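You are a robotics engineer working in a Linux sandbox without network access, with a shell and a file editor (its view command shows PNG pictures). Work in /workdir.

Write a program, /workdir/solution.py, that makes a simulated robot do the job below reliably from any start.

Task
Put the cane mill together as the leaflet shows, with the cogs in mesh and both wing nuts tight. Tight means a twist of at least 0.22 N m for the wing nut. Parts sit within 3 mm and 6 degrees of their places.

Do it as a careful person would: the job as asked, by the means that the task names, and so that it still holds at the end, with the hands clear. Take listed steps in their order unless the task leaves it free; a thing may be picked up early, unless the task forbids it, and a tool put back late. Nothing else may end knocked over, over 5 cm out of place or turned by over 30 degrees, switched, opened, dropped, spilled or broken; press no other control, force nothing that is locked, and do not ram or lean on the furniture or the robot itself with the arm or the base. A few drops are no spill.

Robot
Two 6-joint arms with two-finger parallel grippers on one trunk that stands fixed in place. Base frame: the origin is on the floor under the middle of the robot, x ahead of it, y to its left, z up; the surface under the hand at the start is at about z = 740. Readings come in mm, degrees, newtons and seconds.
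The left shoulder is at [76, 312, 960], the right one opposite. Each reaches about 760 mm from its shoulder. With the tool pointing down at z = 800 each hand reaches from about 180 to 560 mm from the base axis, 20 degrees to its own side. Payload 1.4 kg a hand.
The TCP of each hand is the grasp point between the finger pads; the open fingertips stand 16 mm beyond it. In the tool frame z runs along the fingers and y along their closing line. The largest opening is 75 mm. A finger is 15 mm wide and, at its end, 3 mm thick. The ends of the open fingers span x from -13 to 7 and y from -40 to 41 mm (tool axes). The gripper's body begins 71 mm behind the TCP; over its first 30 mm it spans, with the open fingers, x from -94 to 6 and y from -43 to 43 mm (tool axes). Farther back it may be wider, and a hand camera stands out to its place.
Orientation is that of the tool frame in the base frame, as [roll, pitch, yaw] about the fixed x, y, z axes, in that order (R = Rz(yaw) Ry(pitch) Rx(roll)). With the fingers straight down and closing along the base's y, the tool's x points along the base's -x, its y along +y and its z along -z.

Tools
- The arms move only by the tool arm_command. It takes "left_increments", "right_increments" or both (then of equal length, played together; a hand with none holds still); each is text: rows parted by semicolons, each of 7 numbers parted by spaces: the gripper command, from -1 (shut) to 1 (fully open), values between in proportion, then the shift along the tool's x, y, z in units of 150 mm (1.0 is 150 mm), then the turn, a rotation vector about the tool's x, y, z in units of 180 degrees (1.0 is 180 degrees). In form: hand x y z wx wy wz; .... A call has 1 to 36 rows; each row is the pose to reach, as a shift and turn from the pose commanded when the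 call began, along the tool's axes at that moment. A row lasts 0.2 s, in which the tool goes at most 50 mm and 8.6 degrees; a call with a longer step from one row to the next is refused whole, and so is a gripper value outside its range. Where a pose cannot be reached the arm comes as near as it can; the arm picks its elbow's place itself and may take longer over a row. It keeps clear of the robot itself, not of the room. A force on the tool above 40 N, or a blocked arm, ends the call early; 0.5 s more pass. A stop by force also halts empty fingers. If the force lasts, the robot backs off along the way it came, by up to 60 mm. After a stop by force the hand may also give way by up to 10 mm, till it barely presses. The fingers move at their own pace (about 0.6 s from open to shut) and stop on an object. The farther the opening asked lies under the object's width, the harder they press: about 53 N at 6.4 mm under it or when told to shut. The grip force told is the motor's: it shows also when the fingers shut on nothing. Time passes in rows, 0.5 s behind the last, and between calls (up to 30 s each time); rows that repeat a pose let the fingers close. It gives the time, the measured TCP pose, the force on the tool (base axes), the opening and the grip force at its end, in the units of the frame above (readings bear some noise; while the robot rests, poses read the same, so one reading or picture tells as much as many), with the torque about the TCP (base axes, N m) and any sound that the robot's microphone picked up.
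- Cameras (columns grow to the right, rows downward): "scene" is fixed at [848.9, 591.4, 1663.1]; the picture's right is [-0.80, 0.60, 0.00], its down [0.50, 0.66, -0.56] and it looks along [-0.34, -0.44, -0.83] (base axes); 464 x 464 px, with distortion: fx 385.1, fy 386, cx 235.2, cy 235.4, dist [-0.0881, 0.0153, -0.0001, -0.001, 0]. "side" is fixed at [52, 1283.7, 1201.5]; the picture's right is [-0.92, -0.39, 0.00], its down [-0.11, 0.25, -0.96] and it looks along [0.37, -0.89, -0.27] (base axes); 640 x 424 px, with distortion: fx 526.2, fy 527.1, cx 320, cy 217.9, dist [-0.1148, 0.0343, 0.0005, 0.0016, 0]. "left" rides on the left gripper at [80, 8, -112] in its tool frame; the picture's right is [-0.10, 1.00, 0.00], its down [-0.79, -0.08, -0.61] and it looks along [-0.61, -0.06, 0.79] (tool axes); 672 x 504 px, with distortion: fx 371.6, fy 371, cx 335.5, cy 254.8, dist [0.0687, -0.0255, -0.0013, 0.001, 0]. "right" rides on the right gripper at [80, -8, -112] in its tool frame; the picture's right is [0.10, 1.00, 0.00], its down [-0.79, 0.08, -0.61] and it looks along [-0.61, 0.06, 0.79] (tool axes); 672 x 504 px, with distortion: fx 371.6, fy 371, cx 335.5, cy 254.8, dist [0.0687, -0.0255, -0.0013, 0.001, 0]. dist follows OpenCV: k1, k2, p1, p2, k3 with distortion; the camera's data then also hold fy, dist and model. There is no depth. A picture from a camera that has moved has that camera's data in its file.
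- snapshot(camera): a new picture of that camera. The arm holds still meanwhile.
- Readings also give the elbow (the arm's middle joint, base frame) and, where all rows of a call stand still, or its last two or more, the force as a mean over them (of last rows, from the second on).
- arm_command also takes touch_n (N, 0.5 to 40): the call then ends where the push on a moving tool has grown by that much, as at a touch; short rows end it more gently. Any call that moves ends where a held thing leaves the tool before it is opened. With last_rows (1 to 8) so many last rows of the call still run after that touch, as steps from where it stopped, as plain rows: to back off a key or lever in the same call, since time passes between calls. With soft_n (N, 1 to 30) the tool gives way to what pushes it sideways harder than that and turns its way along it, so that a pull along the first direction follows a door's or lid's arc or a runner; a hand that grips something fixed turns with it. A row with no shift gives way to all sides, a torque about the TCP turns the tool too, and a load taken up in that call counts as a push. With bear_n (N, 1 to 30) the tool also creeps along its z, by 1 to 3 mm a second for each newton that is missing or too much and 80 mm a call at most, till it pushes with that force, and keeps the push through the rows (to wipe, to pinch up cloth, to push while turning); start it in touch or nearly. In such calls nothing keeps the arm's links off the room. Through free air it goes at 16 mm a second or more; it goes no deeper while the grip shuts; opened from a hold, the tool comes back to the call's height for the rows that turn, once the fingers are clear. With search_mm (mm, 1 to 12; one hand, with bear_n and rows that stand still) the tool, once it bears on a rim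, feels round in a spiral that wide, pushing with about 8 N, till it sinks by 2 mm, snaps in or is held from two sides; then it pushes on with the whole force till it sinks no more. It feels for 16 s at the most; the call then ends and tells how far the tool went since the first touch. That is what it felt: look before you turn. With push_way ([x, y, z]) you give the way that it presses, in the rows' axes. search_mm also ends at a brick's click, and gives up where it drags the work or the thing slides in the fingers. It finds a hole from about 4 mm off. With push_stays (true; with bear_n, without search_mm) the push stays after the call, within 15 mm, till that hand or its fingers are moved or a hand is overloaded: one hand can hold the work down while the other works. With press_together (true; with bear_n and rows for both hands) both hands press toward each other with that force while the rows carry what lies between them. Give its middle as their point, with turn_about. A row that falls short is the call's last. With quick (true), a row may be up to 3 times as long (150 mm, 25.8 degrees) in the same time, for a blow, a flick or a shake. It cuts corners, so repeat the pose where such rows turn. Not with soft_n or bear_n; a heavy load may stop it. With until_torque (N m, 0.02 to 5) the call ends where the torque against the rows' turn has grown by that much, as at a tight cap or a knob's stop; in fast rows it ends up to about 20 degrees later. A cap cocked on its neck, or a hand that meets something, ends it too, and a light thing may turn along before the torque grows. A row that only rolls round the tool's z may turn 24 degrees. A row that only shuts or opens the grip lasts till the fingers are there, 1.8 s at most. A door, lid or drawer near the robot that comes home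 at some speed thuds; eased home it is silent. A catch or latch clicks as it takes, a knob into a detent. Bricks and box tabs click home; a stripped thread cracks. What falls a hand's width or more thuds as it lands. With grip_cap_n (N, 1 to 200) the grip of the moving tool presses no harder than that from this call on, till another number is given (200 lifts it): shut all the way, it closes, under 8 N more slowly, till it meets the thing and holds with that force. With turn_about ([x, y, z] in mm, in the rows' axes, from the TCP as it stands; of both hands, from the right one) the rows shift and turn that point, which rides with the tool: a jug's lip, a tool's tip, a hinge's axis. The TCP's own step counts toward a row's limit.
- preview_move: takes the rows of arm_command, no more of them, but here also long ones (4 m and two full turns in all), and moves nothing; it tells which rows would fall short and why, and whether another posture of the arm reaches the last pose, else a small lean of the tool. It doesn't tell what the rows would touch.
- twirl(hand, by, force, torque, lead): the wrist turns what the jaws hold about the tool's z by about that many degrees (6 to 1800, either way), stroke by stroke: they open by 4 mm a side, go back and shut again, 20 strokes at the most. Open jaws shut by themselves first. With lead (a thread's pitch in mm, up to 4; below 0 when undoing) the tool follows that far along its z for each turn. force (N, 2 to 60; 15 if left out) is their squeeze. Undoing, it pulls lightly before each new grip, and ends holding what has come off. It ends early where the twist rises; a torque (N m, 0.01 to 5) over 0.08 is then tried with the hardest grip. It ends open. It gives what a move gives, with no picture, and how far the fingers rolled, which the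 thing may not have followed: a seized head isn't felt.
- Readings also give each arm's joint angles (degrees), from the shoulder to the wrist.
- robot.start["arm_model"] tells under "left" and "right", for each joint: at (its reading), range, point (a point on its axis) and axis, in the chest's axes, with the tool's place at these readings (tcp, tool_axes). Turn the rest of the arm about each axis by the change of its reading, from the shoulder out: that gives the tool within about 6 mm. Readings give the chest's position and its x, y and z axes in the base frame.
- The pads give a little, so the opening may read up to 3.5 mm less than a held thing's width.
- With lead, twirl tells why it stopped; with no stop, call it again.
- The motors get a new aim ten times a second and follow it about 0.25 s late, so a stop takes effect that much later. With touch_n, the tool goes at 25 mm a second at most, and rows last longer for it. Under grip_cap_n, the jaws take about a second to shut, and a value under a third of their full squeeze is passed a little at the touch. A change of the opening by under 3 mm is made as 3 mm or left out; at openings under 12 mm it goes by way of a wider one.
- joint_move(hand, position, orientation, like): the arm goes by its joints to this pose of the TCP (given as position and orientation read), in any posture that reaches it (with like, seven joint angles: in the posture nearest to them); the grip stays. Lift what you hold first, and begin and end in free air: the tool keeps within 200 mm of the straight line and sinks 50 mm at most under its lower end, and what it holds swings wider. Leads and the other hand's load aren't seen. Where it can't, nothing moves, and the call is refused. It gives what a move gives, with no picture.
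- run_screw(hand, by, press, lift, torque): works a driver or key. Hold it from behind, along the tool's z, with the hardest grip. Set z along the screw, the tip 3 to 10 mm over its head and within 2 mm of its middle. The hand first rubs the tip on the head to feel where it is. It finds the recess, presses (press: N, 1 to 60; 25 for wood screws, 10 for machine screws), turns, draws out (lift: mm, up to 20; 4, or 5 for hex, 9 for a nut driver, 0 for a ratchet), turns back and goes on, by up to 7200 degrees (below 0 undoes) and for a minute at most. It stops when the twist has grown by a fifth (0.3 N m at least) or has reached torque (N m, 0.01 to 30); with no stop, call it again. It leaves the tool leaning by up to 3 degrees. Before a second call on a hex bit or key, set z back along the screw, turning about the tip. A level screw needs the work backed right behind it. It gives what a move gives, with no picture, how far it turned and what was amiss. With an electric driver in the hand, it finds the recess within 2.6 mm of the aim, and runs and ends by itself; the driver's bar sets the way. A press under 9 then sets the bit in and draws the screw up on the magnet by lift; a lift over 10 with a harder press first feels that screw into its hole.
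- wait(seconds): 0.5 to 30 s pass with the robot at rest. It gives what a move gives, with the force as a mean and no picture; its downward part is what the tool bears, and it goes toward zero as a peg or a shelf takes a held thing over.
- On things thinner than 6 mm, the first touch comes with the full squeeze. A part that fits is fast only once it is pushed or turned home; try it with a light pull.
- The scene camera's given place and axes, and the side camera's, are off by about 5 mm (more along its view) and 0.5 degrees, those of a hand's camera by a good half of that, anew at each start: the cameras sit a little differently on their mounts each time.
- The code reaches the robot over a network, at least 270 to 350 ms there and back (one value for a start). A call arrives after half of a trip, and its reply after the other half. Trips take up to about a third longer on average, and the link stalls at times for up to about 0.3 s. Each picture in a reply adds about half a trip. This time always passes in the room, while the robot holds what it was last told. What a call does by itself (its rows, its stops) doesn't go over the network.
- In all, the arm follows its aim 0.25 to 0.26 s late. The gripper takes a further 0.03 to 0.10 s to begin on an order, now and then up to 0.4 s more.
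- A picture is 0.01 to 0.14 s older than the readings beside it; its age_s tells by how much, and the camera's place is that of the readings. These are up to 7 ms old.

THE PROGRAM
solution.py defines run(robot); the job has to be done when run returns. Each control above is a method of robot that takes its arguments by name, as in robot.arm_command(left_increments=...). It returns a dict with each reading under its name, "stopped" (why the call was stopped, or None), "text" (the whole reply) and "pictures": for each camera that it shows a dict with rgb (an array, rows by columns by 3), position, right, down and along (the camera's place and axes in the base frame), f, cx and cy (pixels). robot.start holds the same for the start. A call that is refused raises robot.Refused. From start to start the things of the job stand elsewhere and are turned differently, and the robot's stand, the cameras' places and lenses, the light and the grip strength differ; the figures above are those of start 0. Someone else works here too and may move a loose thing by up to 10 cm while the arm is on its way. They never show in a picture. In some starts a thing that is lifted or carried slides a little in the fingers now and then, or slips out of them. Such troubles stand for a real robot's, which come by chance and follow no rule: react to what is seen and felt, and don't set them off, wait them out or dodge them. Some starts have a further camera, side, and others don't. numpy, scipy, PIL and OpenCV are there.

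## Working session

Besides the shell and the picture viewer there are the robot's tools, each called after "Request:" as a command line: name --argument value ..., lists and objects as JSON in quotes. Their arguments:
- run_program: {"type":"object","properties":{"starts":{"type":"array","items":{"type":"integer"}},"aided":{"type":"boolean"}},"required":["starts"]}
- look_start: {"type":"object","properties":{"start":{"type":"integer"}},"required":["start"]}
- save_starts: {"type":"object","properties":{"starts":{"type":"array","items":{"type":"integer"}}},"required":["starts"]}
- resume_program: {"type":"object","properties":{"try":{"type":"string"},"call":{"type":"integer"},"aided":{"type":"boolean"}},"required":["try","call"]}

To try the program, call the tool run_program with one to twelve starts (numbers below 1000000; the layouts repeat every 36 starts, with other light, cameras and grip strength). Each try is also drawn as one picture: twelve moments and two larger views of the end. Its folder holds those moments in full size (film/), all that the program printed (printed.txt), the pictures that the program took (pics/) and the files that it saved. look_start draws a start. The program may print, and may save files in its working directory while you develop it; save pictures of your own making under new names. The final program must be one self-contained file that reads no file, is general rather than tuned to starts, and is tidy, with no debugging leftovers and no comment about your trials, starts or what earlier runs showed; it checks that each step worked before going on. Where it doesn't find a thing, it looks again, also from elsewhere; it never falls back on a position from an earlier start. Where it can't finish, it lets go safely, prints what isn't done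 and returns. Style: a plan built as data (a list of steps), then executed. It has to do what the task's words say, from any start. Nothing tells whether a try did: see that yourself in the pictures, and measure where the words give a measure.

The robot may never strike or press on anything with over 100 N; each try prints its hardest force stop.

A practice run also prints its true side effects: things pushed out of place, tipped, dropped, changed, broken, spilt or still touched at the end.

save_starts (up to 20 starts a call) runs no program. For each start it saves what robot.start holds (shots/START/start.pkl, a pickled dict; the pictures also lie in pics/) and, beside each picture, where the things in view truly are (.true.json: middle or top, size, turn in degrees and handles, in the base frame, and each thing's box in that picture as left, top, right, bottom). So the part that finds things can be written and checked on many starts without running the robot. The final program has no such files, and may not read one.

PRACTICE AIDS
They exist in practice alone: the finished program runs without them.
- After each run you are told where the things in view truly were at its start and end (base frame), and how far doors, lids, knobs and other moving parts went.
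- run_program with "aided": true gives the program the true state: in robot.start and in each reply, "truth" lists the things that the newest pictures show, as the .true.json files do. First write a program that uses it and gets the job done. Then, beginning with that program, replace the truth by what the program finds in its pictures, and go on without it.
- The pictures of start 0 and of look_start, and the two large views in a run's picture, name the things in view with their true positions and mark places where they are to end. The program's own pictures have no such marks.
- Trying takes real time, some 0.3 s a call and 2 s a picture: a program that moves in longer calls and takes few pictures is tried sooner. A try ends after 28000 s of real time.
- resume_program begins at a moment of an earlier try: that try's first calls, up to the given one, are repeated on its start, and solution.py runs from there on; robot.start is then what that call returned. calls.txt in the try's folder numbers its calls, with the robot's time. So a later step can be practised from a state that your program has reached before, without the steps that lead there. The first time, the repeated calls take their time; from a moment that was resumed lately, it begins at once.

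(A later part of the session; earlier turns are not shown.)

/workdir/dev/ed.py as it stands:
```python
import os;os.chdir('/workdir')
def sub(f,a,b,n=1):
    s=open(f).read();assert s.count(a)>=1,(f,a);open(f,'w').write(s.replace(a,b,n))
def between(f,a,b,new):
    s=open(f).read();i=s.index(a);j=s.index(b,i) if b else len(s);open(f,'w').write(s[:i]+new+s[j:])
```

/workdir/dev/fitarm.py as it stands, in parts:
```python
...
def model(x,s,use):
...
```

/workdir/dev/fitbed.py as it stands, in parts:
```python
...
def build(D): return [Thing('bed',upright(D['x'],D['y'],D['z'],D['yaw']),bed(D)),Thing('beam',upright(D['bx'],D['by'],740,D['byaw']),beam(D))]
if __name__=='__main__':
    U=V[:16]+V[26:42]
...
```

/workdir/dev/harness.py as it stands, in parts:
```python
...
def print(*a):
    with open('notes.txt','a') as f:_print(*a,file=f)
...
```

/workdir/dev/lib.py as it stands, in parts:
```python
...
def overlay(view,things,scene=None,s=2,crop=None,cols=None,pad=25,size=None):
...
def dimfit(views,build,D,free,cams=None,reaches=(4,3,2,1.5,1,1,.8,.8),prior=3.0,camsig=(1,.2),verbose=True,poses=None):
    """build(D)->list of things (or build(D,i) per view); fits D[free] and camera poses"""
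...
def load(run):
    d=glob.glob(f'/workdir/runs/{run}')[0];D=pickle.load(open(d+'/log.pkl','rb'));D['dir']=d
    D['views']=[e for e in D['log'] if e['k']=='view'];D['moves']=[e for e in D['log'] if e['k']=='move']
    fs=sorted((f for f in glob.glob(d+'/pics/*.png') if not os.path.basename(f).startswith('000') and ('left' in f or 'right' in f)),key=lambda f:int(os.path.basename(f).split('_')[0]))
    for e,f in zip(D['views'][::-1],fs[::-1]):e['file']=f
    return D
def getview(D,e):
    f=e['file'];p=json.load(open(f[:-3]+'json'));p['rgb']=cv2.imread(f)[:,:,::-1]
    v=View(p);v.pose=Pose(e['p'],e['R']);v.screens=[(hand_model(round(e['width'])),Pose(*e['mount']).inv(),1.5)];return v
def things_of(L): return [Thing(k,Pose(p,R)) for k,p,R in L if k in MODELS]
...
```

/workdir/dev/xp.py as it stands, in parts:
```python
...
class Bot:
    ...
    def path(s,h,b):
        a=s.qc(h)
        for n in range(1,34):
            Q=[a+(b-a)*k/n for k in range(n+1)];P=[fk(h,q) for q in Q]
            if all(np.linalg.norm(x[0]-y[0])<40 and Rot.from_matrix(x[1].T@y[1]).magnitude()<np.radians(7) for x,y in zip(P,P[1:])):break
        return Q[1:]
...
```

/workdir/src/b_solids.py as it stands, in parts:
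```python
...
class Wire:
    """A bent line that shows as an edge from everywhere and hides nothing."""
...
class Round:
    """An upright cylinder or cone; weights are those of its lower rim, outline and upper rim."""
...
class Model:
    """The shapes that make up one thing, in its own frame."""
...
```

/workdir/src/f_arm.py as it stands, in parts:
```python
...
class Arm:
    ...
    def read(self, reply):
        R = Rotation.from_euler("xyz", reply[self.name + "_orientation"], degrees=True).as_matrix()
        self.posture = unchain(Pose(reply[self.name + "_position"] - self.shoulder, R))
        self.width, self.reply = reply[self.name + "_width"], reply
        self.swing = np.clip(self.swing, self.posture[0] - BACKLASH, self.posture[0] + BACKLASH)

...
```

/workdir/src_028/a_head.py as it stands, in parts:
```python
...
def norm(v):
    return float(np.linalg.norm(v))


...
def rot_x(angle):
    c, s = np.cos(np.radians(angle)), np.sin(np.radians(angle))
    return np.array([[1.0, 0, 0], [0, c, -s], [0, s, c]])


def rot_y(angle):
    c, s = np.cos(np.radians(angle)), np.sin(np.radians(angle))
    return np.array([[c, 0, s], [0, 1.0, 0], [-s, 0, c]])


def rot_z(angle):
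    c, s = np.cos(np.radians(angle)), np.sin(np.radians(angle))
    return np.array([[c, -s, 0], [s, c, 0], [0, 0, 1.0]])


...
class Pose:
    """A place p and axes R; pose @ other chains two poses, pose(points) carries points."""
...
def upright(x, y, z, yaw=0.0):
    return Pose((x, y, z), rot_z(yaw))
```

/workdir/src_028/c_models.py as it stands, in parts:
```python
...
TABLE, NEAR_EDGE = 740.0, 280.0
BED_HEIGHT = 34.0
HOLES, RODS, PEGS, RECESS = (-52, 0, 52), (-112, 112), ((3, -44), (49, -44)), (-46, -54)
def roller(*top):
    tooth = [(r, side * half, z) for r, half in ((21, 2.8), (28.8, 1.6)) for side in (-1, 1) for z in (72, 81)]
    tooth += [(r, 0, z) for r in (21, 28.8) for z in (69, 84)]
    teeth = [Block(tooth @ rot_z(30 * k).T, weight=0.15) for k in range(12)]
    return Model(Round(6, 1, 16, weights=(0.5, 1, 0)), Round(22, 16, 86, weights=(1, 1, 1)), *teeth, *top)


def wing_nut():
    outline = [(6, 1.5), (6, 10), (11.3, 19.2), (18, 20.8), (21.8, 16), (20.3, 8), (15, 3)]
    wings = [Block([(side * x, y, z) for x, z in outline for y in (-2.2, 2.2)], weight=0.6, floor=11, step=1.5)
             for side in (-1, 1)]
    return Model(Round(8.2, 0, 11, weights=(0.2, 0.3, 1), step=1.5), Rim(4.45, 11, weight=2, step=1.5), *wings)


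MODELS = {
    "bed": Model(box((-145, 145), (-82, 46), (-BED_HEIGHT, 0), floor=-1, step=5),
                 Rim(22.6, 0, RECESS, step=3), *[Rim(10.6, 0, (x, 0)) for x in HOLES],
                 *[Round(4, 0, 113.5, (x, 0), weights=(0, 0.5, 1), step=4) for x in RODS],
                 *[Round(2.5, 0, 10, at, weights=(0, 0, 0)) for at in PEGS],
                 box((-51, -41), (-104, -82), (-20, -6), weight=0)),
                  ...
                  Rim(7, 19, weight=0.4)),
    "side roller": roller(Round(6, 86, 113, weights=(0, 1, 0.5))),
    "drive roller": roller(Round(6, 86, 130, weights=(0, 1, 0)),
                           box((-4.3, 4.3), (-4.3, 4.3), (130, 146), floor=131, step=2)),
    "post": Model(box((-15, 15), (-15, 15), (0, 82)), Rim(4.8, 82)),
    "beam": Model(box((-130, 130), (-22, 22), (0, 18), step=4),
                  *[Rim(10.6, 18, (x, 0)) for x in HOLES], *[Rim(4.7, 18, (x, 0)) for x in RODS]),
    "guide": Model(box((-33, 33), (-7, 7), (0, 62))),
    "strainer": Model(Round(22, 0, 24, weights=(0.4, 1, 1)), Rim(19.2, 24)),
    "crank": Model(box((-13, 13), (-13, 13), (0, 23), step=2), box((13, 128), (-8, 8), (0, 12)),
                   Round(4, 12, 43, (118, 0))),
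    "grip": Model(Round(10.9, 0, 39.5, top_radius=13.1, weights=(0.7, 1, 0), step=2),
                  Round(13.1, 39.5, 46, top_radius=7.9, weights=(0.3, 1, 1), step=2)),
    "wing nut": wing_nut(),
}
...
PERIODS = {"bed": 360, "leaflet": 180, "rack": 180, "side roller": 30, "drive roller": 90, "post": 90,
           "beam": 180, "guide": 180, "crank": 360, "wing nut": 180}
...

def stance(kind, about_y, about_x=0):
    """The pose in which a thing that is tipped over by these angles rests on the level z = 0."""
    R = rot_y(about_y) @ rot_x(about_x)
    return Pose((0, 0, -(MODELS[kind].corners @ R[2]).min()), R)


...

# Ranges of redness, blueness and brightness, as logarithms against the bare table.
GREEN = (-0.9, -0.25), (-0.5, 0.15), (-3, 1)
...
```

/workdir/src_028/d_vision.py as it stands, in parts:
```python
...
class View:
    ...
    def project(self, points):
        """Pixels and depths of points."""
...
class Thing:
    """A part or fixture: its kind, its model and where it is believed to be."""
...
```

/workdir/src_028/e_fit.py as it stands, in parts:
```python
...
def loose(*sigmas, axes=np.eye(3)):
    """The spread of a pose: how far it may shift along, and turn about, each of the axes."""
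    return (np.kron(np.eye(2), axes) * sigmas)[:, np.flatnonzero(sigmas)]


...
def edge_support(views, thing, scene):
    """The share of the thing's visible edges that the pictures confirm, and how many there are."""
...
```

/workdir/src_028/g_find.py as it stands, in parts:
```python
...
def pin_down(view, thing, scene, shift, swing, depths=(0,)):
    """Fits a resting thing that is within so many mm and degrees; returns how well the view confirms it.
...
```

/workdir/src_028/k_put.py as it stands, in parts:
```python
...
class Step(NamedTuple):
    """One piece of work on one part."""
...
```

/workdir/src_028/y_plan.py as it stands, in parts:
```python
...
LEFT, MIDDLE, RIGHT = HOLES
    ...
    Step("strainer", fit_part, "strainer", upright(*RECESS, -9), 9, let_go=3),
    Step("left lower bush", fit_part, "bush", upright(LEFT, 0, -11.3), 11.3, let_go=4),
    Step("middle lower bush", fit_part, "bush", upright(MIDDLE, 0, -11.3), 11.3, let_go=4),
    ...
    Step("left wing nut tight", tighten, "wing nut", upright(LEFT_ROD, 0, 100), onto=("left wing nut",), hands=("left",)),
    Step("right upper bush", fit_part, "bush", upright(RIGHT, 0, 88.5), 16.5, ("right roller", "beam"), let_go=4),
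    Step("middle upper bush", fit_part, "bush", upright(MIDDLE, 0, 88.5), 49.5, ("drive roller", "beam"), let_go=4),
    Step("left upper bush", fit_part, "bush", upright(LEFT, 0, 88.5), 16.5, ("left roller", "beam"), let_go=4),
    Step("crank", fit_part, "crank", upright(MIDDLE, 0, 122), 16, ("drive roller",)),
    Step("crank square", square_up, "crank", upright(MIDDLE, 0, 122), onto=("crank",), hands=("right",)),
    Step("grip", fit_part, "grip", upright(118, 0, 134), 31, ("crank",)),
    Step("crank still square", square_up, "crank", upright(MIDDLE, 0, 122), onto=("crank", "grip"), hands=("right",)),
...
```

View /workdir/dev/m0.png

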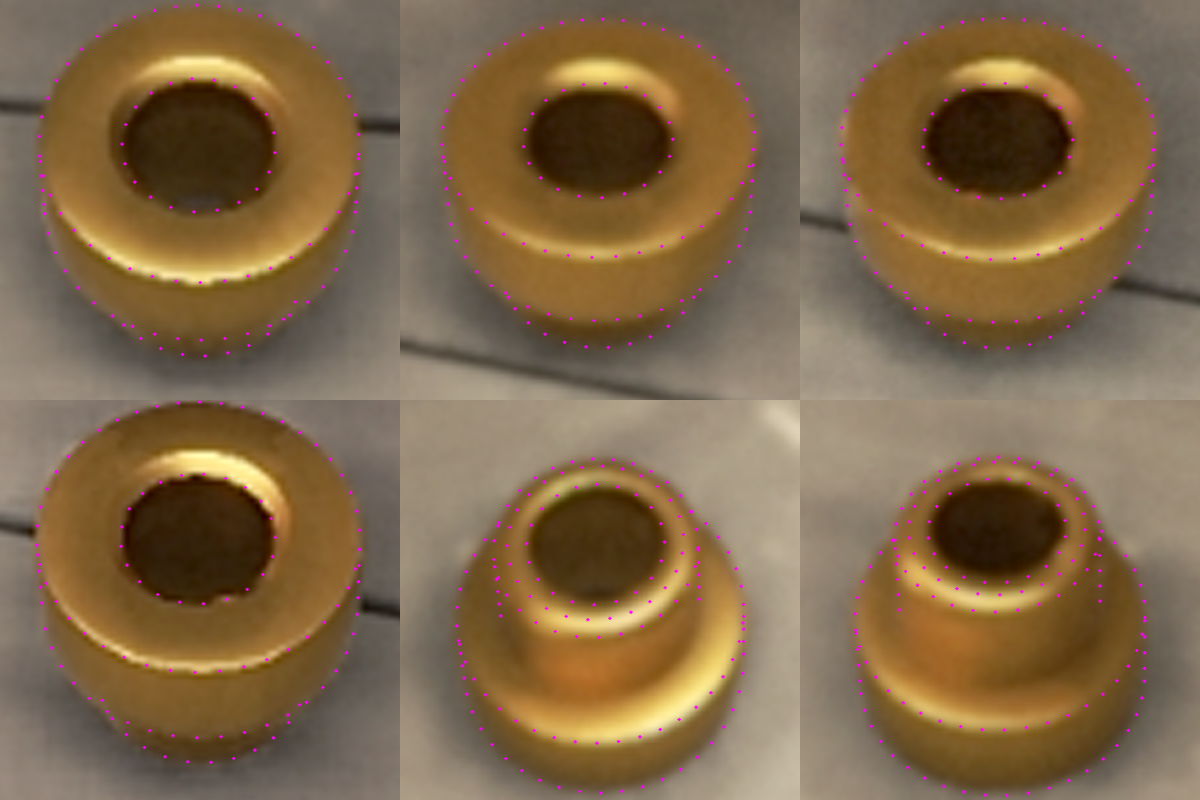

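```bash
cd /workdir/dev; python3 - <<'E'
from ed import *
between('src/c_models.py','    "bush": Model(','    "side roller": roller','''    "bush": Model(Round(8.3, 0, 1, top_radius=9.75, weights=(0.5, 0, 0.3), step=2), Round(9.75, 1, 10.5, weights=(0, 1, 0), step=2),
                  Round(14, 10.5, 19, weights=(1, 1, 1), step=2), Rim(6.7, 19, sunk=1.2), Rim(6.55, 0, faces_up=False, sunk=0.5)),
''')
E
cat > /tmp/g1.py <<'E'
import sys;sys.path.insert(0,'/workdir/dev')
from lib import *
def data(kind,callers=('seize',),most=4):
    V=[];P=[]
    for r in sorted(glob.glob('/workdir/runs/028*')):
        D=load(os.path.basename(r));n=0
        for e in D['views']:
            T=[t for t in things_of(e['things'] or []) if t.kind==kind]
            if not T or not any(c in e['caller'] for c in callers):continue
            if 'start2' == r[-6:] and e['call']>170 or 'start8' in r:continue
            n+=1
            if n>most:break
            V.append(getview(D,e));P.append(T[-1].pose)
    return V,P
def ev(kind,m,V,P,sh=2):
    o=[];Q=[]
    for v,p in zip(V,P):
        t=Thing(kind,p,m);pin_down(v,t,[],sh,3*(kind in PERIODS),(0,-3,3));o.append((edge_support([v],t,[])[0],t.pose.p[2]-p.p[2]));Q.append(t.pose)
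    return np.array(o),Q
def show(L,size=460,n=3):
    ims=[]
    for v,t in L:
        rgb=v.rgb;v.rgb=np.uint8(255*(v.rgb/255.)**.75);uv=v.project(t.pose(t.model.middle))[0];r=v.focal[0]*t.model.radius*1.05/norm(t.pose(t.model.middle)-v.pose.p)
        ims.append(overlay(v,[t],crop=(uv[0]-r,uv[1]-r,uv[0]+r,uv[1]+r),size=size)[::-1,::-1][:size,:size].copy());v.rgb=rgb
    ims+=[0*ims[0]]*(-len(ims)%n);cv2.imwrite('/workdir/dev/m0.png',np.vstack([np.hstack(ims[i:i+n]) for i in range(0,len(ims),n)]))
if __name__=='__main__':
  L=[]
  for k in ('strainer','post','side roller','drive roller','guide','beam','crank','grip','wing nut'):
    V,P=data(k);a,Q=ev(k,MODELS[k],V,P);print(k,len(V),a.mean(0),a.std(0));L.append((V[2],Thing(k,Q[2])))
  show([L[i] for i in (0,1,2,6,7,8)])
E
python3 /tmp/g1.py
```

```text
strainer 15 [0.59 0.26] [0.14 0.11]
post 24 [0.6  0.78] [0.13 1.01]
side roller 24 [0.56 0.93] [0.05 1.85]
drive roller 14 [0.61 0.93] [0.07 1.63]
guide 12 [0.71 0.27] [0.07 0.32]
beam 22 [0.73 0.28] [0.09 0.69]
crank 24 [0.58 1.23] [0.05 0.87]
grip 10 [0.64 0.3 ] [0.05 0.23]
wing nut 24 [0.55 1.69] [0.05 1.12]
```

View /workdir/dev/m0.png

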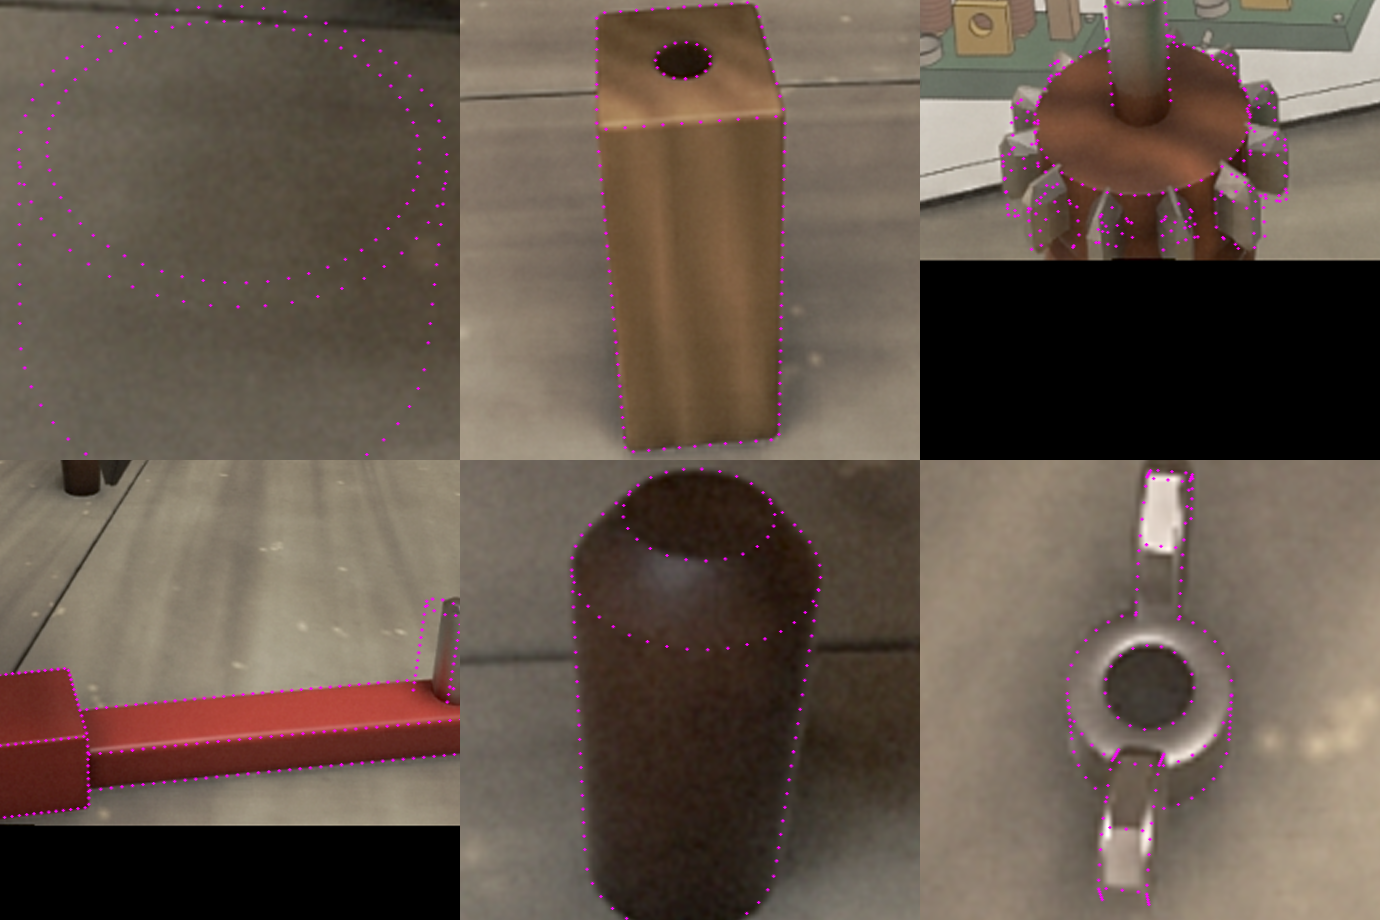

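```bash
cd /workdir/dev; cat > /tmp/g2.py <<'E'
import sys;sys.path.insert(0,'/tmp')
from g1 import *
def crank(D):return Model(box((-D['a'],D['a']),(-13,13),(0,D['h']),step=2),box((D['a'],D['L']),(-D['w'],D['w']),(D['z0'],D['t'])),Round(D['r'],D['t'],D['top'],(D['x'],0)))
D=dict(a=13,h=23,L=128,w=8,z0=0,t=12,r=4,top=43,x=120)
V,P=data('crank',('seize','examine','check_seat','square_up'),12)
for it in range(2):
    Q=[]
    for v,p in zip(V,P):
        t=Thing('crank',p,crank(D));fit([v],[t],[],{t:loose(2,2,2,1,1,1)},(3,2,1.5,1,1));Q.append(t.pose)
    dimfit(V,lambda D:[[Thing('crank',p,crank(D))] for p in Q],D,list(D),cams=True,reaches=(4,3,2,1.5,1,1,.8,.8),camsig=(1.5,.3))
for m in (MODELS['crank'],crank(D)):a,Q2=ev('crank',m,V,Q);print(a.mean(0))
L=[(V[i],Thing('crank',Q2[i],crank(D))) for i in (0,8,20)]
def guide(D):
    ring=[(D['r']*np.cos(a),D['z']+D['r']*np.sin(a)) for a in np.linspace(0,2*np.pi,21)]
    return Model(box((-D['a'],D['a']),(-D['b'],D['b']),(0,D['h'])),*[Wire([(x,s*D['b'],z) for x,z in ring]) for s in (-1,1)])
D=dict(a=33,b=7,h=62,r=14.5,z=39)
V,P=data('guide',('seize','check_seat'),4)
for it in range(2):
    Q=[]
    for v,p in zip(V,P):
        t=Thing('guide',p);fit([v],[t],[],{t:loose(2,2,2,1,1,1)},(3,2,1.5,1,1));Q.append(t.pose)
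    dimfit(V,lambda D:[[Thing('guide',p,guide(D))] for p in Q],D,['r','z','b','h'],cams=True,reaches=(6,4,3,2,1.5,1,1,.8,.8),camsig=(1.5,.3))
for m in (MODELS['guide'],guide(D)):a,Q2=ev('guide',m,V,Q);print(a.mean(0))
show(L+[(V[i],Thing('guide',Q2[i],guide(D))) for i in (0,4,9)])
E
python3 /tmp/g2.py
```

```text
med|res| 0.245 a=13.18(0.01) h=23.05(0.04) L=129.89(0.11) w=7.74(0.01) z0=0.46(0.03) t=12.39(0.03) r=4.07(0.01) top=42.91(0.07) x=120.25(0.10)
med|res| 0.21 a=13.19(0.01) h=23.00(0.04) L=130.10(0.11) w=7.66(0.01) z0=0.35(0.03) t=12.36(0.03) r=4.06(0.01) top=42.75(0.07) x=120.34(0.09)
[0.43 0.58]
[ 0.53 -0.15]
med|res| 0.245 r=14.37(0.02) z=38.36(0.05) b=7.04(0.03) h=61.80(0.05)
med|res| 0.235 r=14.39(0.02) z=38.31(0.05) b=7.03(0.03) h=61.80(0.05)
[ 0.62 -0.1 ]
[ 0.54 -0.42]
```

View /workdir/dev/m0.png

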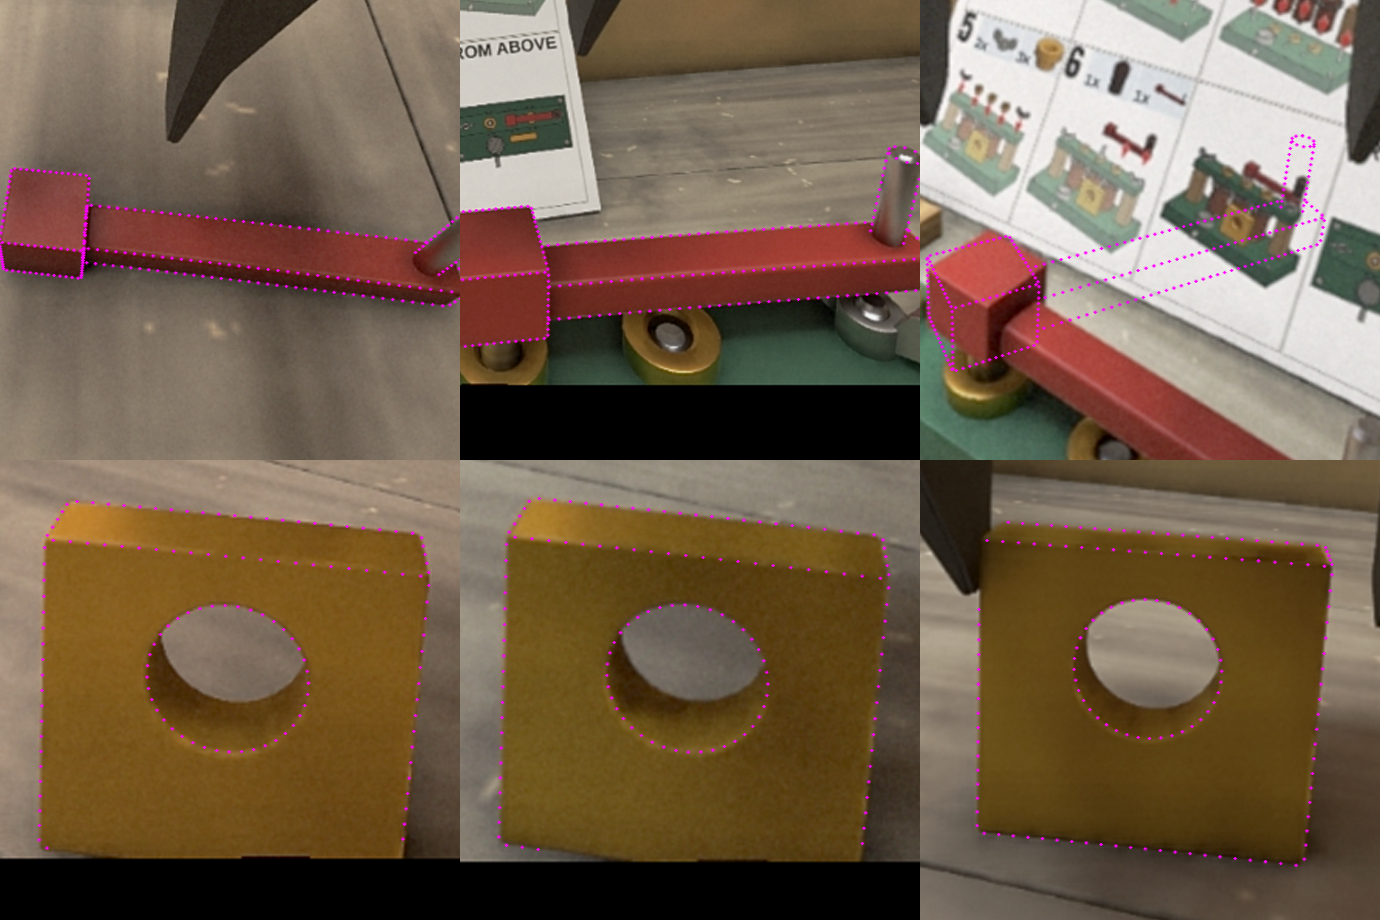

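```bash
cd /workdir; for s in 21 15 66; do echo == $s; grep -n -A45 -m1 "^crank" runs/028_start$s/notes.txt | cut -d- -f2- | cut -c1-170 | head -48; done
```

```text
== 21
499:crank: the crank is not to be seen in its place
    1053 2412 crank
    1058 2427 examined crank 0.6 [532.2  40.4 897.5] 1.3 0.6 3.0 0.6 3.0 0.4 0.0 0.3 89.0 0.3 90.0
    1058 2427 crank square
    1060 2439 square 0.6 0.9
    1060 2439 grip
    1060 2439 plan True right 4.8 [ 4.3  2.5 -8.7] 0.0 0.0 26.0
    1062 2448 far 0.6 [ 587.8 -429.6  735.9]
    1064 2451 near 0.6 [ 587.3 -429.   736.3]
    1070 2463 took 24.2 [ 0.3  0.6 -1.7] [-0.5  0.1  0.3]
    1074 2474 staged [-3.8  0.3 59.1] [-1.  -0.3  0.3] F [-4.2 -1.9 -1.9]
    1077 2478 looked [-2.1 -2.9 37.1] [-0.5 -0.3  0.2] F [3.9 1.5 1.7] [ 1.9  1.1  2.7  2.1  0.  -0.2]
    1080 2487 aimed 0.3 0.0 [-0.3  0.7 37.8] [ 0.2 -0.8 -0.2] F [ 0.3 -0.2  0. ]
    1081 2489 sunk [-0.   0.8 30.8] [-0.5 -1.2 -0.3] F [-0.8  0.2 -0.1]
    1082 2491 pressed [ 1.7 -2.3 14.5] [-2.4 -2.2 -0.2] F [1.1 1.4 2. ]
    1083 2493 home [-0.1 -1.2  2. ] [ 0.2 -0.1 -0.1] F [3.  0.1 4.1]
    1087 2497 left [-0.2 -0.6 -1.7  2.2 -0.8  0. ] 0.6 0.2 0.1 0.1 0.5 0.1
    1087 2497 crank still square
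    1090 2505 square 0.6 -0.0
real 5109 cpu 203 MB 372
== 15
446:crank: the crank is not to be seen in its place
    946 2208 crank
    951 2225 examined crank 0.6 [522.7  41.7 899. ] 1.2 0.6 3.0 0.6 2.0 0.5 78.0 0.4 90.0 0.4 90.0
    951 2225 plan True left 10.8 [ 5.7  0.  -8.2] 0.0 0.0 22.5
    954 2241 far 0.6 [523.9  40.4 895.8]
    956 2244 near 0.6 [523.9  40.2 896.7]
    962 2257 took 25.6 [-2.3  2.7 -2.6] [ 0.   0.2 -0.3]
    966 2264 staged [-0.5 -1.3 36.3] [-0.3  0.4 -0.3] F [ 3.5 -2.9  0.2]
    969 2267 looked [-2.6 -1.7 22. ] [-0.1  0.3  1.2] F [-0.6  0.2  0.2] [ 1.3  2.2  0.5  0.6  0.3 -0.1]
    972 2277 aimed 1.1 0.0 [-0.  -0.3 24. ] [ 0.2 -0.1 -0.1] F [-1.1  1.1 -1.3]
    973 2279 sunk [-0.8 -0.9 10.9] [-0.9  0.8 -0.1] F [-3.1  1.5 -1.8]
    974 2281 pressed [-0.6 -1.5  1.5] [-1.8  1.2 -0.1] F [ 1.4 -0.7  3.7]
    978 2284 left [ 1.7  0.7  0.9  1.  -1.3 -0.6] 0.4 0.2 0.1 0.1 0.3 0.2
    978 2284 crank square
    981 2294 square 0.6 0.3
    981 2294 grip
    981 2294 plan True right 4.5 [ 4.3  2.5 -8.7] 0.0 0.0 26.0
    983 2302 far 0.7 [ 464.8 -368.8  739.5]
    985 2305 near 0.7 [ 464.8 -367.8  739.7]
    990 2316 took 24.2 [ 0.3  0.5 -2.7] [ 0.  -0.   1.3]
    994 2326 staged [-1.5 -0.5 60.2] [-0.6 -0.3  0.3] F [-3.3 -1.2 -1.8]
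    997 2330 looked [-0.1 -4.5 38.6] [-0.3 -0.1  0.4] F [2.6 1.5 0.7] [ 2.2  1.9  2.9  2.1 -1.3  0.4]
    999 2336 aimed 0.3 0.0 [ 0.1  0.6 39.7] [ 0.9 -0.2 -0. ] F [1.3 0.3 0.7]
    1000 2338 sunk [ 0.9 -0.3 28.5] [-0.2 -0.9  0. ] F [-0.7 -0.3  0.2]
    1001 2340 pressed [ 1.7 -2.1 13.8] [-2.  -1.7  0. ] F [ 1.9 -0.2  2.4]
    1002 2342 home [ 0.1 -1.5 -0.8] [ 0.2  0.4 -0. ] F [2.2 0.8 3.1]
    1006 2346 left [-0.9 -0.3 -0.9  1.6 -1.3 -0. ] 0.5 0.2 0.1 0.0 0.4 0.2
    1006 2346 crank still square
    1009 2354 square 0.6 0.0
real 4731 cpu 182 MB 363
== 66
435:crank: the crank is not to be seen in its place
    944 2339 crank
    950 2356 examined crank 0.6 [518.   42.8 898.9] 3.9 0.6 4.0 0.6 1.0 0.4 0.0 0.4 90.0 0.4 0.0
    950 2356 crank square
    952 2366 square 0.7 -1.5
    952 2366 grip
    952 2366 plan True right 6.3 [ 6.   2.2 -7.7] 0.0 0.0 26.0
    954 2374 far 0.7 [ 676.7 -368.2  734.8]
    956 2377 near 0.7 [ 676.9 -368.2  734.3]
    962 2391 took 24.2 [-0.2  0.4 -2. ] [-0.5  0.1 -1.8]
    966 2402 staged [-0.2 -2.6 50. ] [-1.2 -0.2  0.1] F [2.7 1.2 0.8]
    969 2406 looked [ 0.8 -1.6 40.8] [-0.3  0.3  0.5] F [-0.5  0.6  1. ] [ 2.2  2.8  2.3  3.9 -0.8  1.8]
    972 2415 aimed 1.1 0.0 [-1.2 -0.1 42.3] [0.1 0.8 0.7] F [ 0.1 -0.1  0.2]
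    973 2418 sunk [-1.4 -0.6 32.9] [-1.   0.4  0.8] F [-0.7 -0.6  0.6]
    974 2420 pressed [-1.1 -1.7 27.1] [-1.6  0.1  0.8] F [0.9 1.5 6.4]
    978 2423 looked [ 1.1  0.4 36.1] [-0.7 -0.3  0.3] F [3.  2.1 0.1] [ 2.   2.8  2.4  3.8 -0.9  1.6]
    981 2433 aimed 1.5 0.0 [-1.3  2.3 36.4] [-0.3  0.2  0.7] F [-0.1  0.4 -0.5]
    982 2435 sunk [-1.4  2.2 33.6] [-0.6  0.1  0.6] F [-0.1  0.2  0. ]
    983 2437 pressed [-1.4  0.8 25.9] [-1.6 -0.3  0.9] F [0.5 0.5 5.6]
    984 2439 home [-3.3  6.3 25.7] [3.3 1.8 0.2] F [-0.3 -0.9  7.1]
    986 2439 stuck [-2.1  5.  29.7] [3.4 1.6 0.1] F [-0.3 -0.9  7.1]
    991 2446 looked [ 0.9 -2.3 39.6] [-1.2 -0.5 -0.3] F [ 1.  -0.3  1.7] [ 1.9  3.4  2.6  3.9 -0.7  2. ]
    993 2453 aimed 0.4 0.0 [-1.  -1.1 40.8] [-0.8  0.  -0.1] F [1.5 1.1 0.5]
    994 2455 sunk [-1.6 -1.5 34.4] [-1.5 -0.2  0.1] F [-1.1 -0.6  0.7]
    995 2457 pressed [ 1.4 -4.8 20. ] [-3.3 -1.4 -0.1] F [ 0.3 -0.6  2.7]
    996 2459 home [ 1.8 -1.5  7.6] [ 0.6  0.2 -0.2] F [-0.3 -0.1  5.6]
    998 2459 stuck [ 1.7 -1.5  8. ] [0.8 0.3 0.2] F [-0.3 -0.1  5.6]
    1000 2464 home [ 0.9 -1.7  3.3] [0.2 0.2 0. ] F [-2.  -0.5  9.8]
    1004 2468 left [-2.3 -0.4 -0.2  1.7 -0.6  0. ] 0.5 0.2 0.1 0.1 0.4 0.1
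    1004 2468 crank still square
    1007 2477 square 0.6 -2.0
real 4710 cpu 200 MB 370
```

```bash
cd /workdir; sed -n '425,499p' runs/028_start21/notes.txt | cut -c1-190
```

```text
    886 2057 twist 105.0 -38.7 15.0 [-0.2  0.9  3.5] [-19.  28.  51.] [ 0.3  0.5 -0.1]
    889 2063 right upper bush
    889 2063 plan True left 7.1 [ 5.4 -2.  -8.2] 0.0 0.0 17.0
    891 2072 far 0.5 [546.3 431.1 739. ]
    893 2075 near 0.4 [547.8 429.9 737.7]
    900 2089 took 27.0 [ 0.2 -0.3 -1.6] [-1.3 -0.4 -2. ]
    904 2102 staged [-1.4 -0.8 34.8] [-0.9  0.3  0. ] F [-1.9  2.  -2. ]
    907 2105 looked [-2.5 -1.9 21.1] [-1.1  0.8  0.2] F [ 3.3 -2.3 -0.4] [-0.   0.8  1.1  0.   0.1  1.7] [0.9 0.2 0.4 0.  0.  0.4]
    908 2110 aimed 0.4 6.0 [ 0.9  1.  21.4] [-0.5  0.   0.1] F [-1.4  1.3 -0.8]
    909 2112 sunk [ 0.1 -0.6 15.7] [-1.1  0.3  0. ] F [-0.7  0.6  0.5]
    910 2113 pressed [-0.4 -0.8  3.1] [-1.9  1.   0.1] F [0.3 0.5 4.4]
    914 2117 left [-0.4  0.2  1.5  0.4 -0.9 -0. ] 0.4 0.2 0.2 0.1 0.3 0.1
    914 2117 middle upper bush
    914 2117 plan True left 7.4 [ 5.6 -3.2 -7.7] 0.0 0.0 17.0
    917 2128 far 0.5 [670.2 369.3 734.7]
    919 2131 near 0.4 [671.4 369.7 734.2]
    925 2144 took 26.8 [-0.1  0.2 -1.9] [-0.2 -0.  -1.1]
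    928 2150 staged [-2.4 -0.5 73. ] [-1.3  0.9  0.2] F [ 2.9 -2.2 -0.6]
    931 2154 looked [-1.8 -0.2 57. ] [-0.5  0.5 -0.4] F [ 2.4 -2.3 -0.5] [ 0.1  0.7  1.1  0.1 -0.  -0.9] [1.2 0.3 0.4 0.  0.  0.3]
    932 2158 aimed 0.2 6.0 [ 0.3  0.9 57.9] [-0.2  0.  -0.6] F [ 0.2 -0.1 -1. ]
    933 2160 sunk [-0.2 -0.1 45.7] [-1.4  0.7 -0.7] F [-0.5  0.6 -0.2]
    934 2162 pressed [-2.3 -4.  31. ] [-3.2  1.6 -0.7] F [-0.2  0.1  1.1]
    935 2164 home [ 0.3 -0.7  3.9] [-0.5  0.3 -0. ] F [-0.8  0.   7.1]
    939 2168 left [-0.3  0.3  0.3  0.  -0.5 -0. ] 0.3 0.2 0.2 -0.1 0.3 0.0
middle upper bush: the bush is not to be seen in its place
    940 2171 middle upper bush
    945 2182 examined bush 0.5 [529.5  40.4 865.5] 0.0 0.5 0.0 0.5 3.0 0.4 2.0 0.4 72.0 0.4 180.0
    945 2182 plan True left 9.2 [ 4.3 -2.5 -8.7] 0.0 0.0 17.0
    947 2191 far 0.7 [530.5  39.2 861. ]
    949 2194 near 0.7 [531.4  39.6 859.9]
    955 2206 took 26.8 [-4.7  2.4 -1.9] [ 0.2 -0.1  2.8]
    960 2215 staged [-0.1 -2.  71.4] [-0.6  0.5 -0.1] F [ 4.2 -2.2 -0.1]
    963 2218 looked [ 0.5 -1.6 59.5] [-0.8  0.7 -0.3] F [ 4.1 -2.5  0.5] [ 0.2  0.8  1.2  0.   0.  -1. ] [1.4 0.4 0.4 0.  0.  0.3]
    964 2222 aimed 0.4 2.0 [ 0.2  1.1 59.8] [-0.3  0.8 -0. ] F [ 0.2 -0.9  0. ]
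    965 2224 sunk [-0.6  0.3 43.9] [-1.8  1.8 -0.1] F [-2.3  1.2 -0.1]
    966 2226 pressed [-1.6 -1.7 31.6] [-3.1  2.5 -0.1] F [-0.3 -1.1  2.9]
    967 2228 home [ 0.2 -2.7 11.4] [-0.1 -0.2 -0.1] F [ 1.6 -1.2  6.7]
    969 2228 stuck [-0.6 -2.5 12.2] [-0.1  0.  -0.2] F [ 1.6 -1.2  6.7]
    971 2232 home [-0.5 -1.8  0.9] [-0.7  0.4 -0.1] F [-0.6 -0.2 12.5]
    975 2236 left [-0.7  0.4  0.3  0.3 -0.2  0. ] 0.4 0.2 0.2 0.0 0.3 0.1
    975 2236 left upper bush
    975 2236 plan True left 7.5 [ 6.  -2.2 -7.7] 0.0 0.0 17.0
    978 2247 far 0.5 [654.7 462.  735.8]
    980 2249 near 0.4 [655.6 461.4 735.1]
    987 2263 took 26.2 [-0.6 -0.4 -2.1] [-0.2 -0.1 -2.4]
    990 2271 staged [ 0.4 -0.7 36.2] [-1.4  0.2 -0.8] F [0.8 0.2 0.4]
    993 2274 looked [-1.  -2.  22.1] [-0.7  0.5  0.2] F [ 3.6 -0.8 -0.4] [ 0.2 -0.6  1.8 -0.4 -0.8  2. ] [1.3 0.4 0.2 0.  0.  0.4]
    994 2279 aimed 0.1 7.0 [ 0.6  1.3 24.1] [0.2 0.1 0.1] F [1.  0.5 0.1]
    995 2281 sunk [-0.1 -0.1 14.5] [-0.9  0.6  0.2] F [-0.7  0.5 -0.4]
    996 2283 pressed [-0.8 -1.3  9.9] [-1.4  0.9  0.2] F [0.3 0.4 5.3]
    997 2284 home [-0.7 -1.9  4.9] [-0.6  0.4 -0. ] F [-0.9  0.4  7.1]
    1001 2288 left [-0.6 -0.2  1.2  1.  -0.7  0. ] 0.4 0.2 0.3 0.2 0.4 0.2
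left upper bush: the bush is not to be seen in its place
    1003 2293 left upper bush
    1008 2306 examined bush 0.6 [530.4  90.4 863.6] 0.1 0.6 0.0 0.5 0.0 0.5 0.0 0.4 180.0 0.4 58.0
    1008 2306 crank
    1008 2306 plan False right 10.4 [  0.8  -0.4 -10. ] 0.0 0.0 22.5
    1010 2318 far 0.5 [ 536.8 -226.   736.6]
    1012 2320 near 0.5 [ 536.7 -226.1  736.7]
    1018 2333 took 25.8 [ 0.5  0.1 -2.3] [ 0.  -0.1  0.7]
    1022 2349 down [ 3.8 -2.7 -0.2] [-0.6 -0.7  0. ] F [-1.9 -0.8  4.7]
    1025 2353 rests 0.5 [-2.1 -4.2 -0.  -0.4  0.1 -0.4]
    1025 2353 plan True left 8.7 [ 5.7 -0.  -8.2] 0.0 0.0 22.5
    1028 2364 far 0.6 [378.9  79.9 741. ]
    1030 2367 near 0.6 [378.9  78.6 740.2]
    1036 2380 took 25.5 [ 0.   0.4 -3.8] [-0.  -0.5  0.7]
    1040 2390 staged [ 0.2 -0.7 41.2] [0.3 0.2 0. ] F [-2.5  1.9 -1.5]
    1043 2394 looked [ 1.6 -2.3 24.3] [-1.   0.6  1. ] F [ 2.6 -2.5 -0.7] [ 0.   1.2  1.2 -0.5 -0.  -2.2]
    1045 2401 aimed 0.4 0.0 [ 0.8  0.5 25. ] [-0.4  1.3 -0. ] F [-2.4  1.4 -2.8]
    1046 2403 sunk [ 0.2 -0.3 14.1] [-1.4  2.  -0. ] F [-1.8  1.2 -0.8]
    1047 2405 pressed [ 0.1 -1.5  3.6] [-2.4  2.5 -0. ] F [1.8 1.  2.4]
    1048 2406 home [ 0.9 -0.7  2.6] [ 0.4 -0.1  0.2] F [ 2.9 -1.6  3.6]
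    1049 2408 home [ 1.  -0.   0.7] [ 0.4 -0.1 -0.2] F [-1.   0.2  8.6]
    1053 2412 left [ 4.1 -1.5  0.9  0.8  0.5  0.2] 0.2 0.3 0.1 0.1 0.3 0.1
crank: the crank is not to be seen in its place
```

```bash
cd /workdir/dev; python3 - <<'E'
from ed import *
f='src/c_models.py'
sub(f,'box((-4.3, 4.3), (-4.3, 4.3), (130, 146), floor=131, step=2)),','SQUARE_END),')
sub(f,'MODELS = {','''def guide():
    window = [(14.4 * np.cos(angle), 38.3 + 14.4 * np.sin(angle)) for angle in np.linspace(0, 2 * np.pi, 17)]
    return Model(box((-33, 33), (-7, 7), (0, 62)), *[Wire([(x, y, z) for x, z in window], 0.7, 3) for y in (-7, 7)])


SQUARE_END = box((-4.3, 4.3), (-4.3, 4.3), (130, 146), floor=131, step=2)
MODELS = {''')
sub(f,'"guide": Model(box((-33, 33), (-7, 7), (0, 62))),','"guide": guide(),')
sub(f,'''    "drive roller": roller(Round(6, 86, 130, weights=(0, 1, 0)),
                           SQUARE_END),''','''    "drive roller": roller(Round(6, 86, 130, weights=(0, 1, 0)), SQUARE_END),''')
between(f,'    "crank": Model(','    "grip": Model','''    "crank": Model(box((-13.1, 13.1), (-13, 13), (0, 23), step=2), box((13.1, 130), (-7.7, 7.7), (0.3, 12.3)),
                   Round(4, 12.3, 42.8, (PIN, 0))),
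''')
sub(f,'BED_HEIGHT = 34.0','BED_HEIGHT, PIN = 34.0, 120.2')
sub(f,'"post": Model(box((-15, 15), (-15, 15), (0, 82)), Rim(4.8, 82)),','"post": Model(box((-15, 15), (-15, 15), (0, 82)), Rim(4.8, 82), Rim(4.8, 0, faces_up=False)),')
sub(f,'Round(13.1, 39.5, 46, top_radius=7.9, weights=(0.3, 1, 1), step=2)),','Round(13.1, 39.5, 46, top_radius=7.9, weights=(0.3, 1, 1), step=2), Rim(4.7, 0, faces_up=False)),')
sub(f,'Rim(4.45, 11, weight=2, step=1.5), *wings)','Rim(4.45, 11, weight=2, step=1.5),\n                 Rim(4.45, 0, weight=2, step=1.5, faces_up=False), *wings)')
between(f,'def stance(kind','# Ranges of redness','''def laid(kind, R):
    """The pose in which a thing with these axes touches the level z = 0."""
    return Pose((0, 0, -(MODELS[kind].corners @ R[2]).min()), R)


# The ways in which each part can rest: upright, on its side, and then any others.
STANCES = {kind: [laid(kind, R) for R in (np.eye(3), *others)] for kind, others in {
    "bush": (rot_y(90), rot_y(67), rot_y(180)), "strainer": (rot_y(90), rot_y(180)), "grip": (rot_y(87),),
    "post": (rot_y(90),), "beam": (), "guide": (rot_x(90), rot_y(90)),
    "side roller": (rot_y(84) @ rot_z(15),), "drive roller": (rot_y(84) @ rot_z(15),),
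    "crank": (rot_y(2.5) @ rot_x(90), rot_y(2.5) @ rot_x(-90), rot_y(-8.5) @ rot_x(180)),
    "wing nut": (rot_x(90), rot_x(120), rot_x(180))}.items()}

# How far a part may lean when it is let go, and still rock back into its stance.
LEANS = {"bush": 20, "strainer": 20, "wing nut": 20, "crank": 20, "grip": 10, "post": 10, "guide": 5}

''')
f='src/y_plan.py'
s=open(f).read()
s=s.replace('-11.3), 11.3','-10.5), 10.5').replace('88.5), 16.5','89.5), 15.5').replace('88.5), 49.5','89.5), 48.5')
s=s.replace('Step("crank", fit_part, "crank", upright(MIDDLE, 0, 122), 16,','Step("crank", fit_crank, "crank", upright(MIDDLE, 0, 123.3), 14.7,').replace('upright(MIDDLE, 0, 122)','upright(MIDDLE, 0, 123.3)').replace('upright(118, 0, 134), 31','upright(PIN, 0, 131.5), 31')
open(f,'w').write(s)
E
grep -n "stance(" ../src/*.py | grep -v "^../src/c_" | head -20; grep -n "roller\b.*upright\|upright(.*-8" ../src/y_plan.py; grep -h "left \[" ../runs/028*/notes.txt | wc -l; python3 - <<'E'
import glob,re,collections,numpy as np
R=collections.defaultdict(list)
for f in glob.glob('/workdir/runs/028*/notes.txt'):
    name=None
    for l in open(f):
        if not l.startswith(' ') and ':' not in l:name=l.strip()
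        m=re.match(r'\s+\d+ \d+ left \[(.*?)\] (.*)',l)
        if m:R[name].append(list(map(float,m.group(1).split()))+[float(m.group(2).split()[0])])
np.set_printoptions(precision=2,suppress=True,linewidth=200)
for k,v in R.items():v=np.array(v);print(k.ljust(20),len(v),np.median(v,0),v.std(0)[:3],v[:,-1].min())
E
```

```text
../src/g_find.py:21:    middle = stance(body.middle)
../src/y_plan.py:44:        if isinstance(trouble, Lost):
12:    Step("right roller", fit_part, "side roller", upright(RIGHT, 0, -8, 15), 15, ("right lower bush",)),
13:    Step("drive roller", fit_part, "drive roller", upright(MIDDLE, 0, -8), 15, ("middle lower bush",), via=(-9, 0, 0)),
14:    Step("left roller", fit_part, "side roller", upright(LEFT, 0, -8, 15), 15, ("left lower bush",), via=(-7, 0, 0)),
118Traceback (most recent call last):
  File "<stdin>", line 10, in <module>
AttributeError: 'NoneType' object has no attribute 'ljust'
```

```bash
cd /workdir/dev; cat > /tmp/lf.py <<'E'
import glob,re,collections,numpy as np,sys
R=collections.defaultdict(list)
for f in glob.glob(f'/workdir/runs/{sys.argv[1]}*/notes.txt'):
    name='?'
    for l in open(f):
        m=re.match(r'\s+\d+ \d+ ([a-z ]+)$',l)
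        if m:name=m.group(1).strip()
        m=re.match(r'\s+\d+ \d+ left \[(.*?)\] (.*)',l)
        if m:R[name].append(list(map(float,m.group(1).split()))+[float(m.group(2).split()[0])])
np.set_printoptions(precision=2,suppress=True,linewidth=200)
for k,v in R.items():v=np.array(v);print(k.ljust(20),len(v),np.median(v,0),v.std(0)[:3],v[:,-1].min())
E
python3 /tmp/lf.py 028
```

```text
strainer             8 [-0.6  -0.55 -1.   -0.3   0.3   0.    0.7 ] [0.33 0.19 0.07] 0.7
left lower bush      8 [ 0.    0.    0.75  0.5  -0.05  0.    0.5 ] [0.22 0.24 0.22] 0.5
middle lower bush    8 [-0.4   0.    1.1   0.2  -0.15  0.    0.5 ] [0.15 0.24 0.12] 0.5
right lower bush     7 [ 0.   0.2  0.9  0.4 -0.5  0.   0.5] [0.33 0.18 0.21] 0.4
right post           6 [ 0.25  0.4  -0.6   0.    0.5   0.45  0.6 ] [1.32 0.44 0.84] 0.4
left post            7 [-0.2  0.6 -0.4 -0.1 -0.5 -0.1  0.6] [0.89 0.26 0.86] 0.3
right roller         6 [-0.1   0.65  1.1  -0.15  0.1   1.3   0.5 ] [0.5  0.21 0.08] 0.5
drive roller         7 [ 1.3  2.7  0.7  0.  -0.2  1.6  0.4] [0.51 0.98 0.26] 0.4
left roller          6 [-0.4   0.05  1.6   0.   -0.2   0.05  0.6 ] [0.31 0.44 0.18] 0.5
guide                6 [ 0.7   0.45 -0.5   0.4  -0.8   1.    0.7 ] [0.42 0.58 0.47] 0.6
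beam                 6 [-0.7  -0.1   0.15  0.15  0.05  0.1   0.5 ] [0.28 0.86 0.47] 0.4
right wing nut       6 [ 0.1   0.1  -0.15 -0.05  0.2   0.    0.5 ] [1.15 0.84 0.38] 0.2
left wing nut        6 [-0.3  -0.35 -0.4   0.25  0.    0.35  0.6 ] [0.53 0.87 0.07] 0.5
right upper bush     6 [-0.2   0.25  0.5   0.4  -0.3   0.    0.4 ] [0.22 0.09 0.74] 0.3
middle upper bush    7 [-0.4  0.4  0.6  0.3 -0.5  0.   0.4] [0.17 0.35 0.39] 0.3
left upper bush      7 [-0.3  0.1  1.   0.6 -0.7  0.   0.4] [0.37 0.17 2.68] 0.2
crank                6 [ 1.05 -0.1   1.2   0.95  0.    0.    0.35] [1.64 0.79 0.7 ] 0.2
grip                 5 [-1.5 -0.6 -0.9  1.7 -0.8  0.   0.6] [0.99 0.15 0.49] 0.5
```

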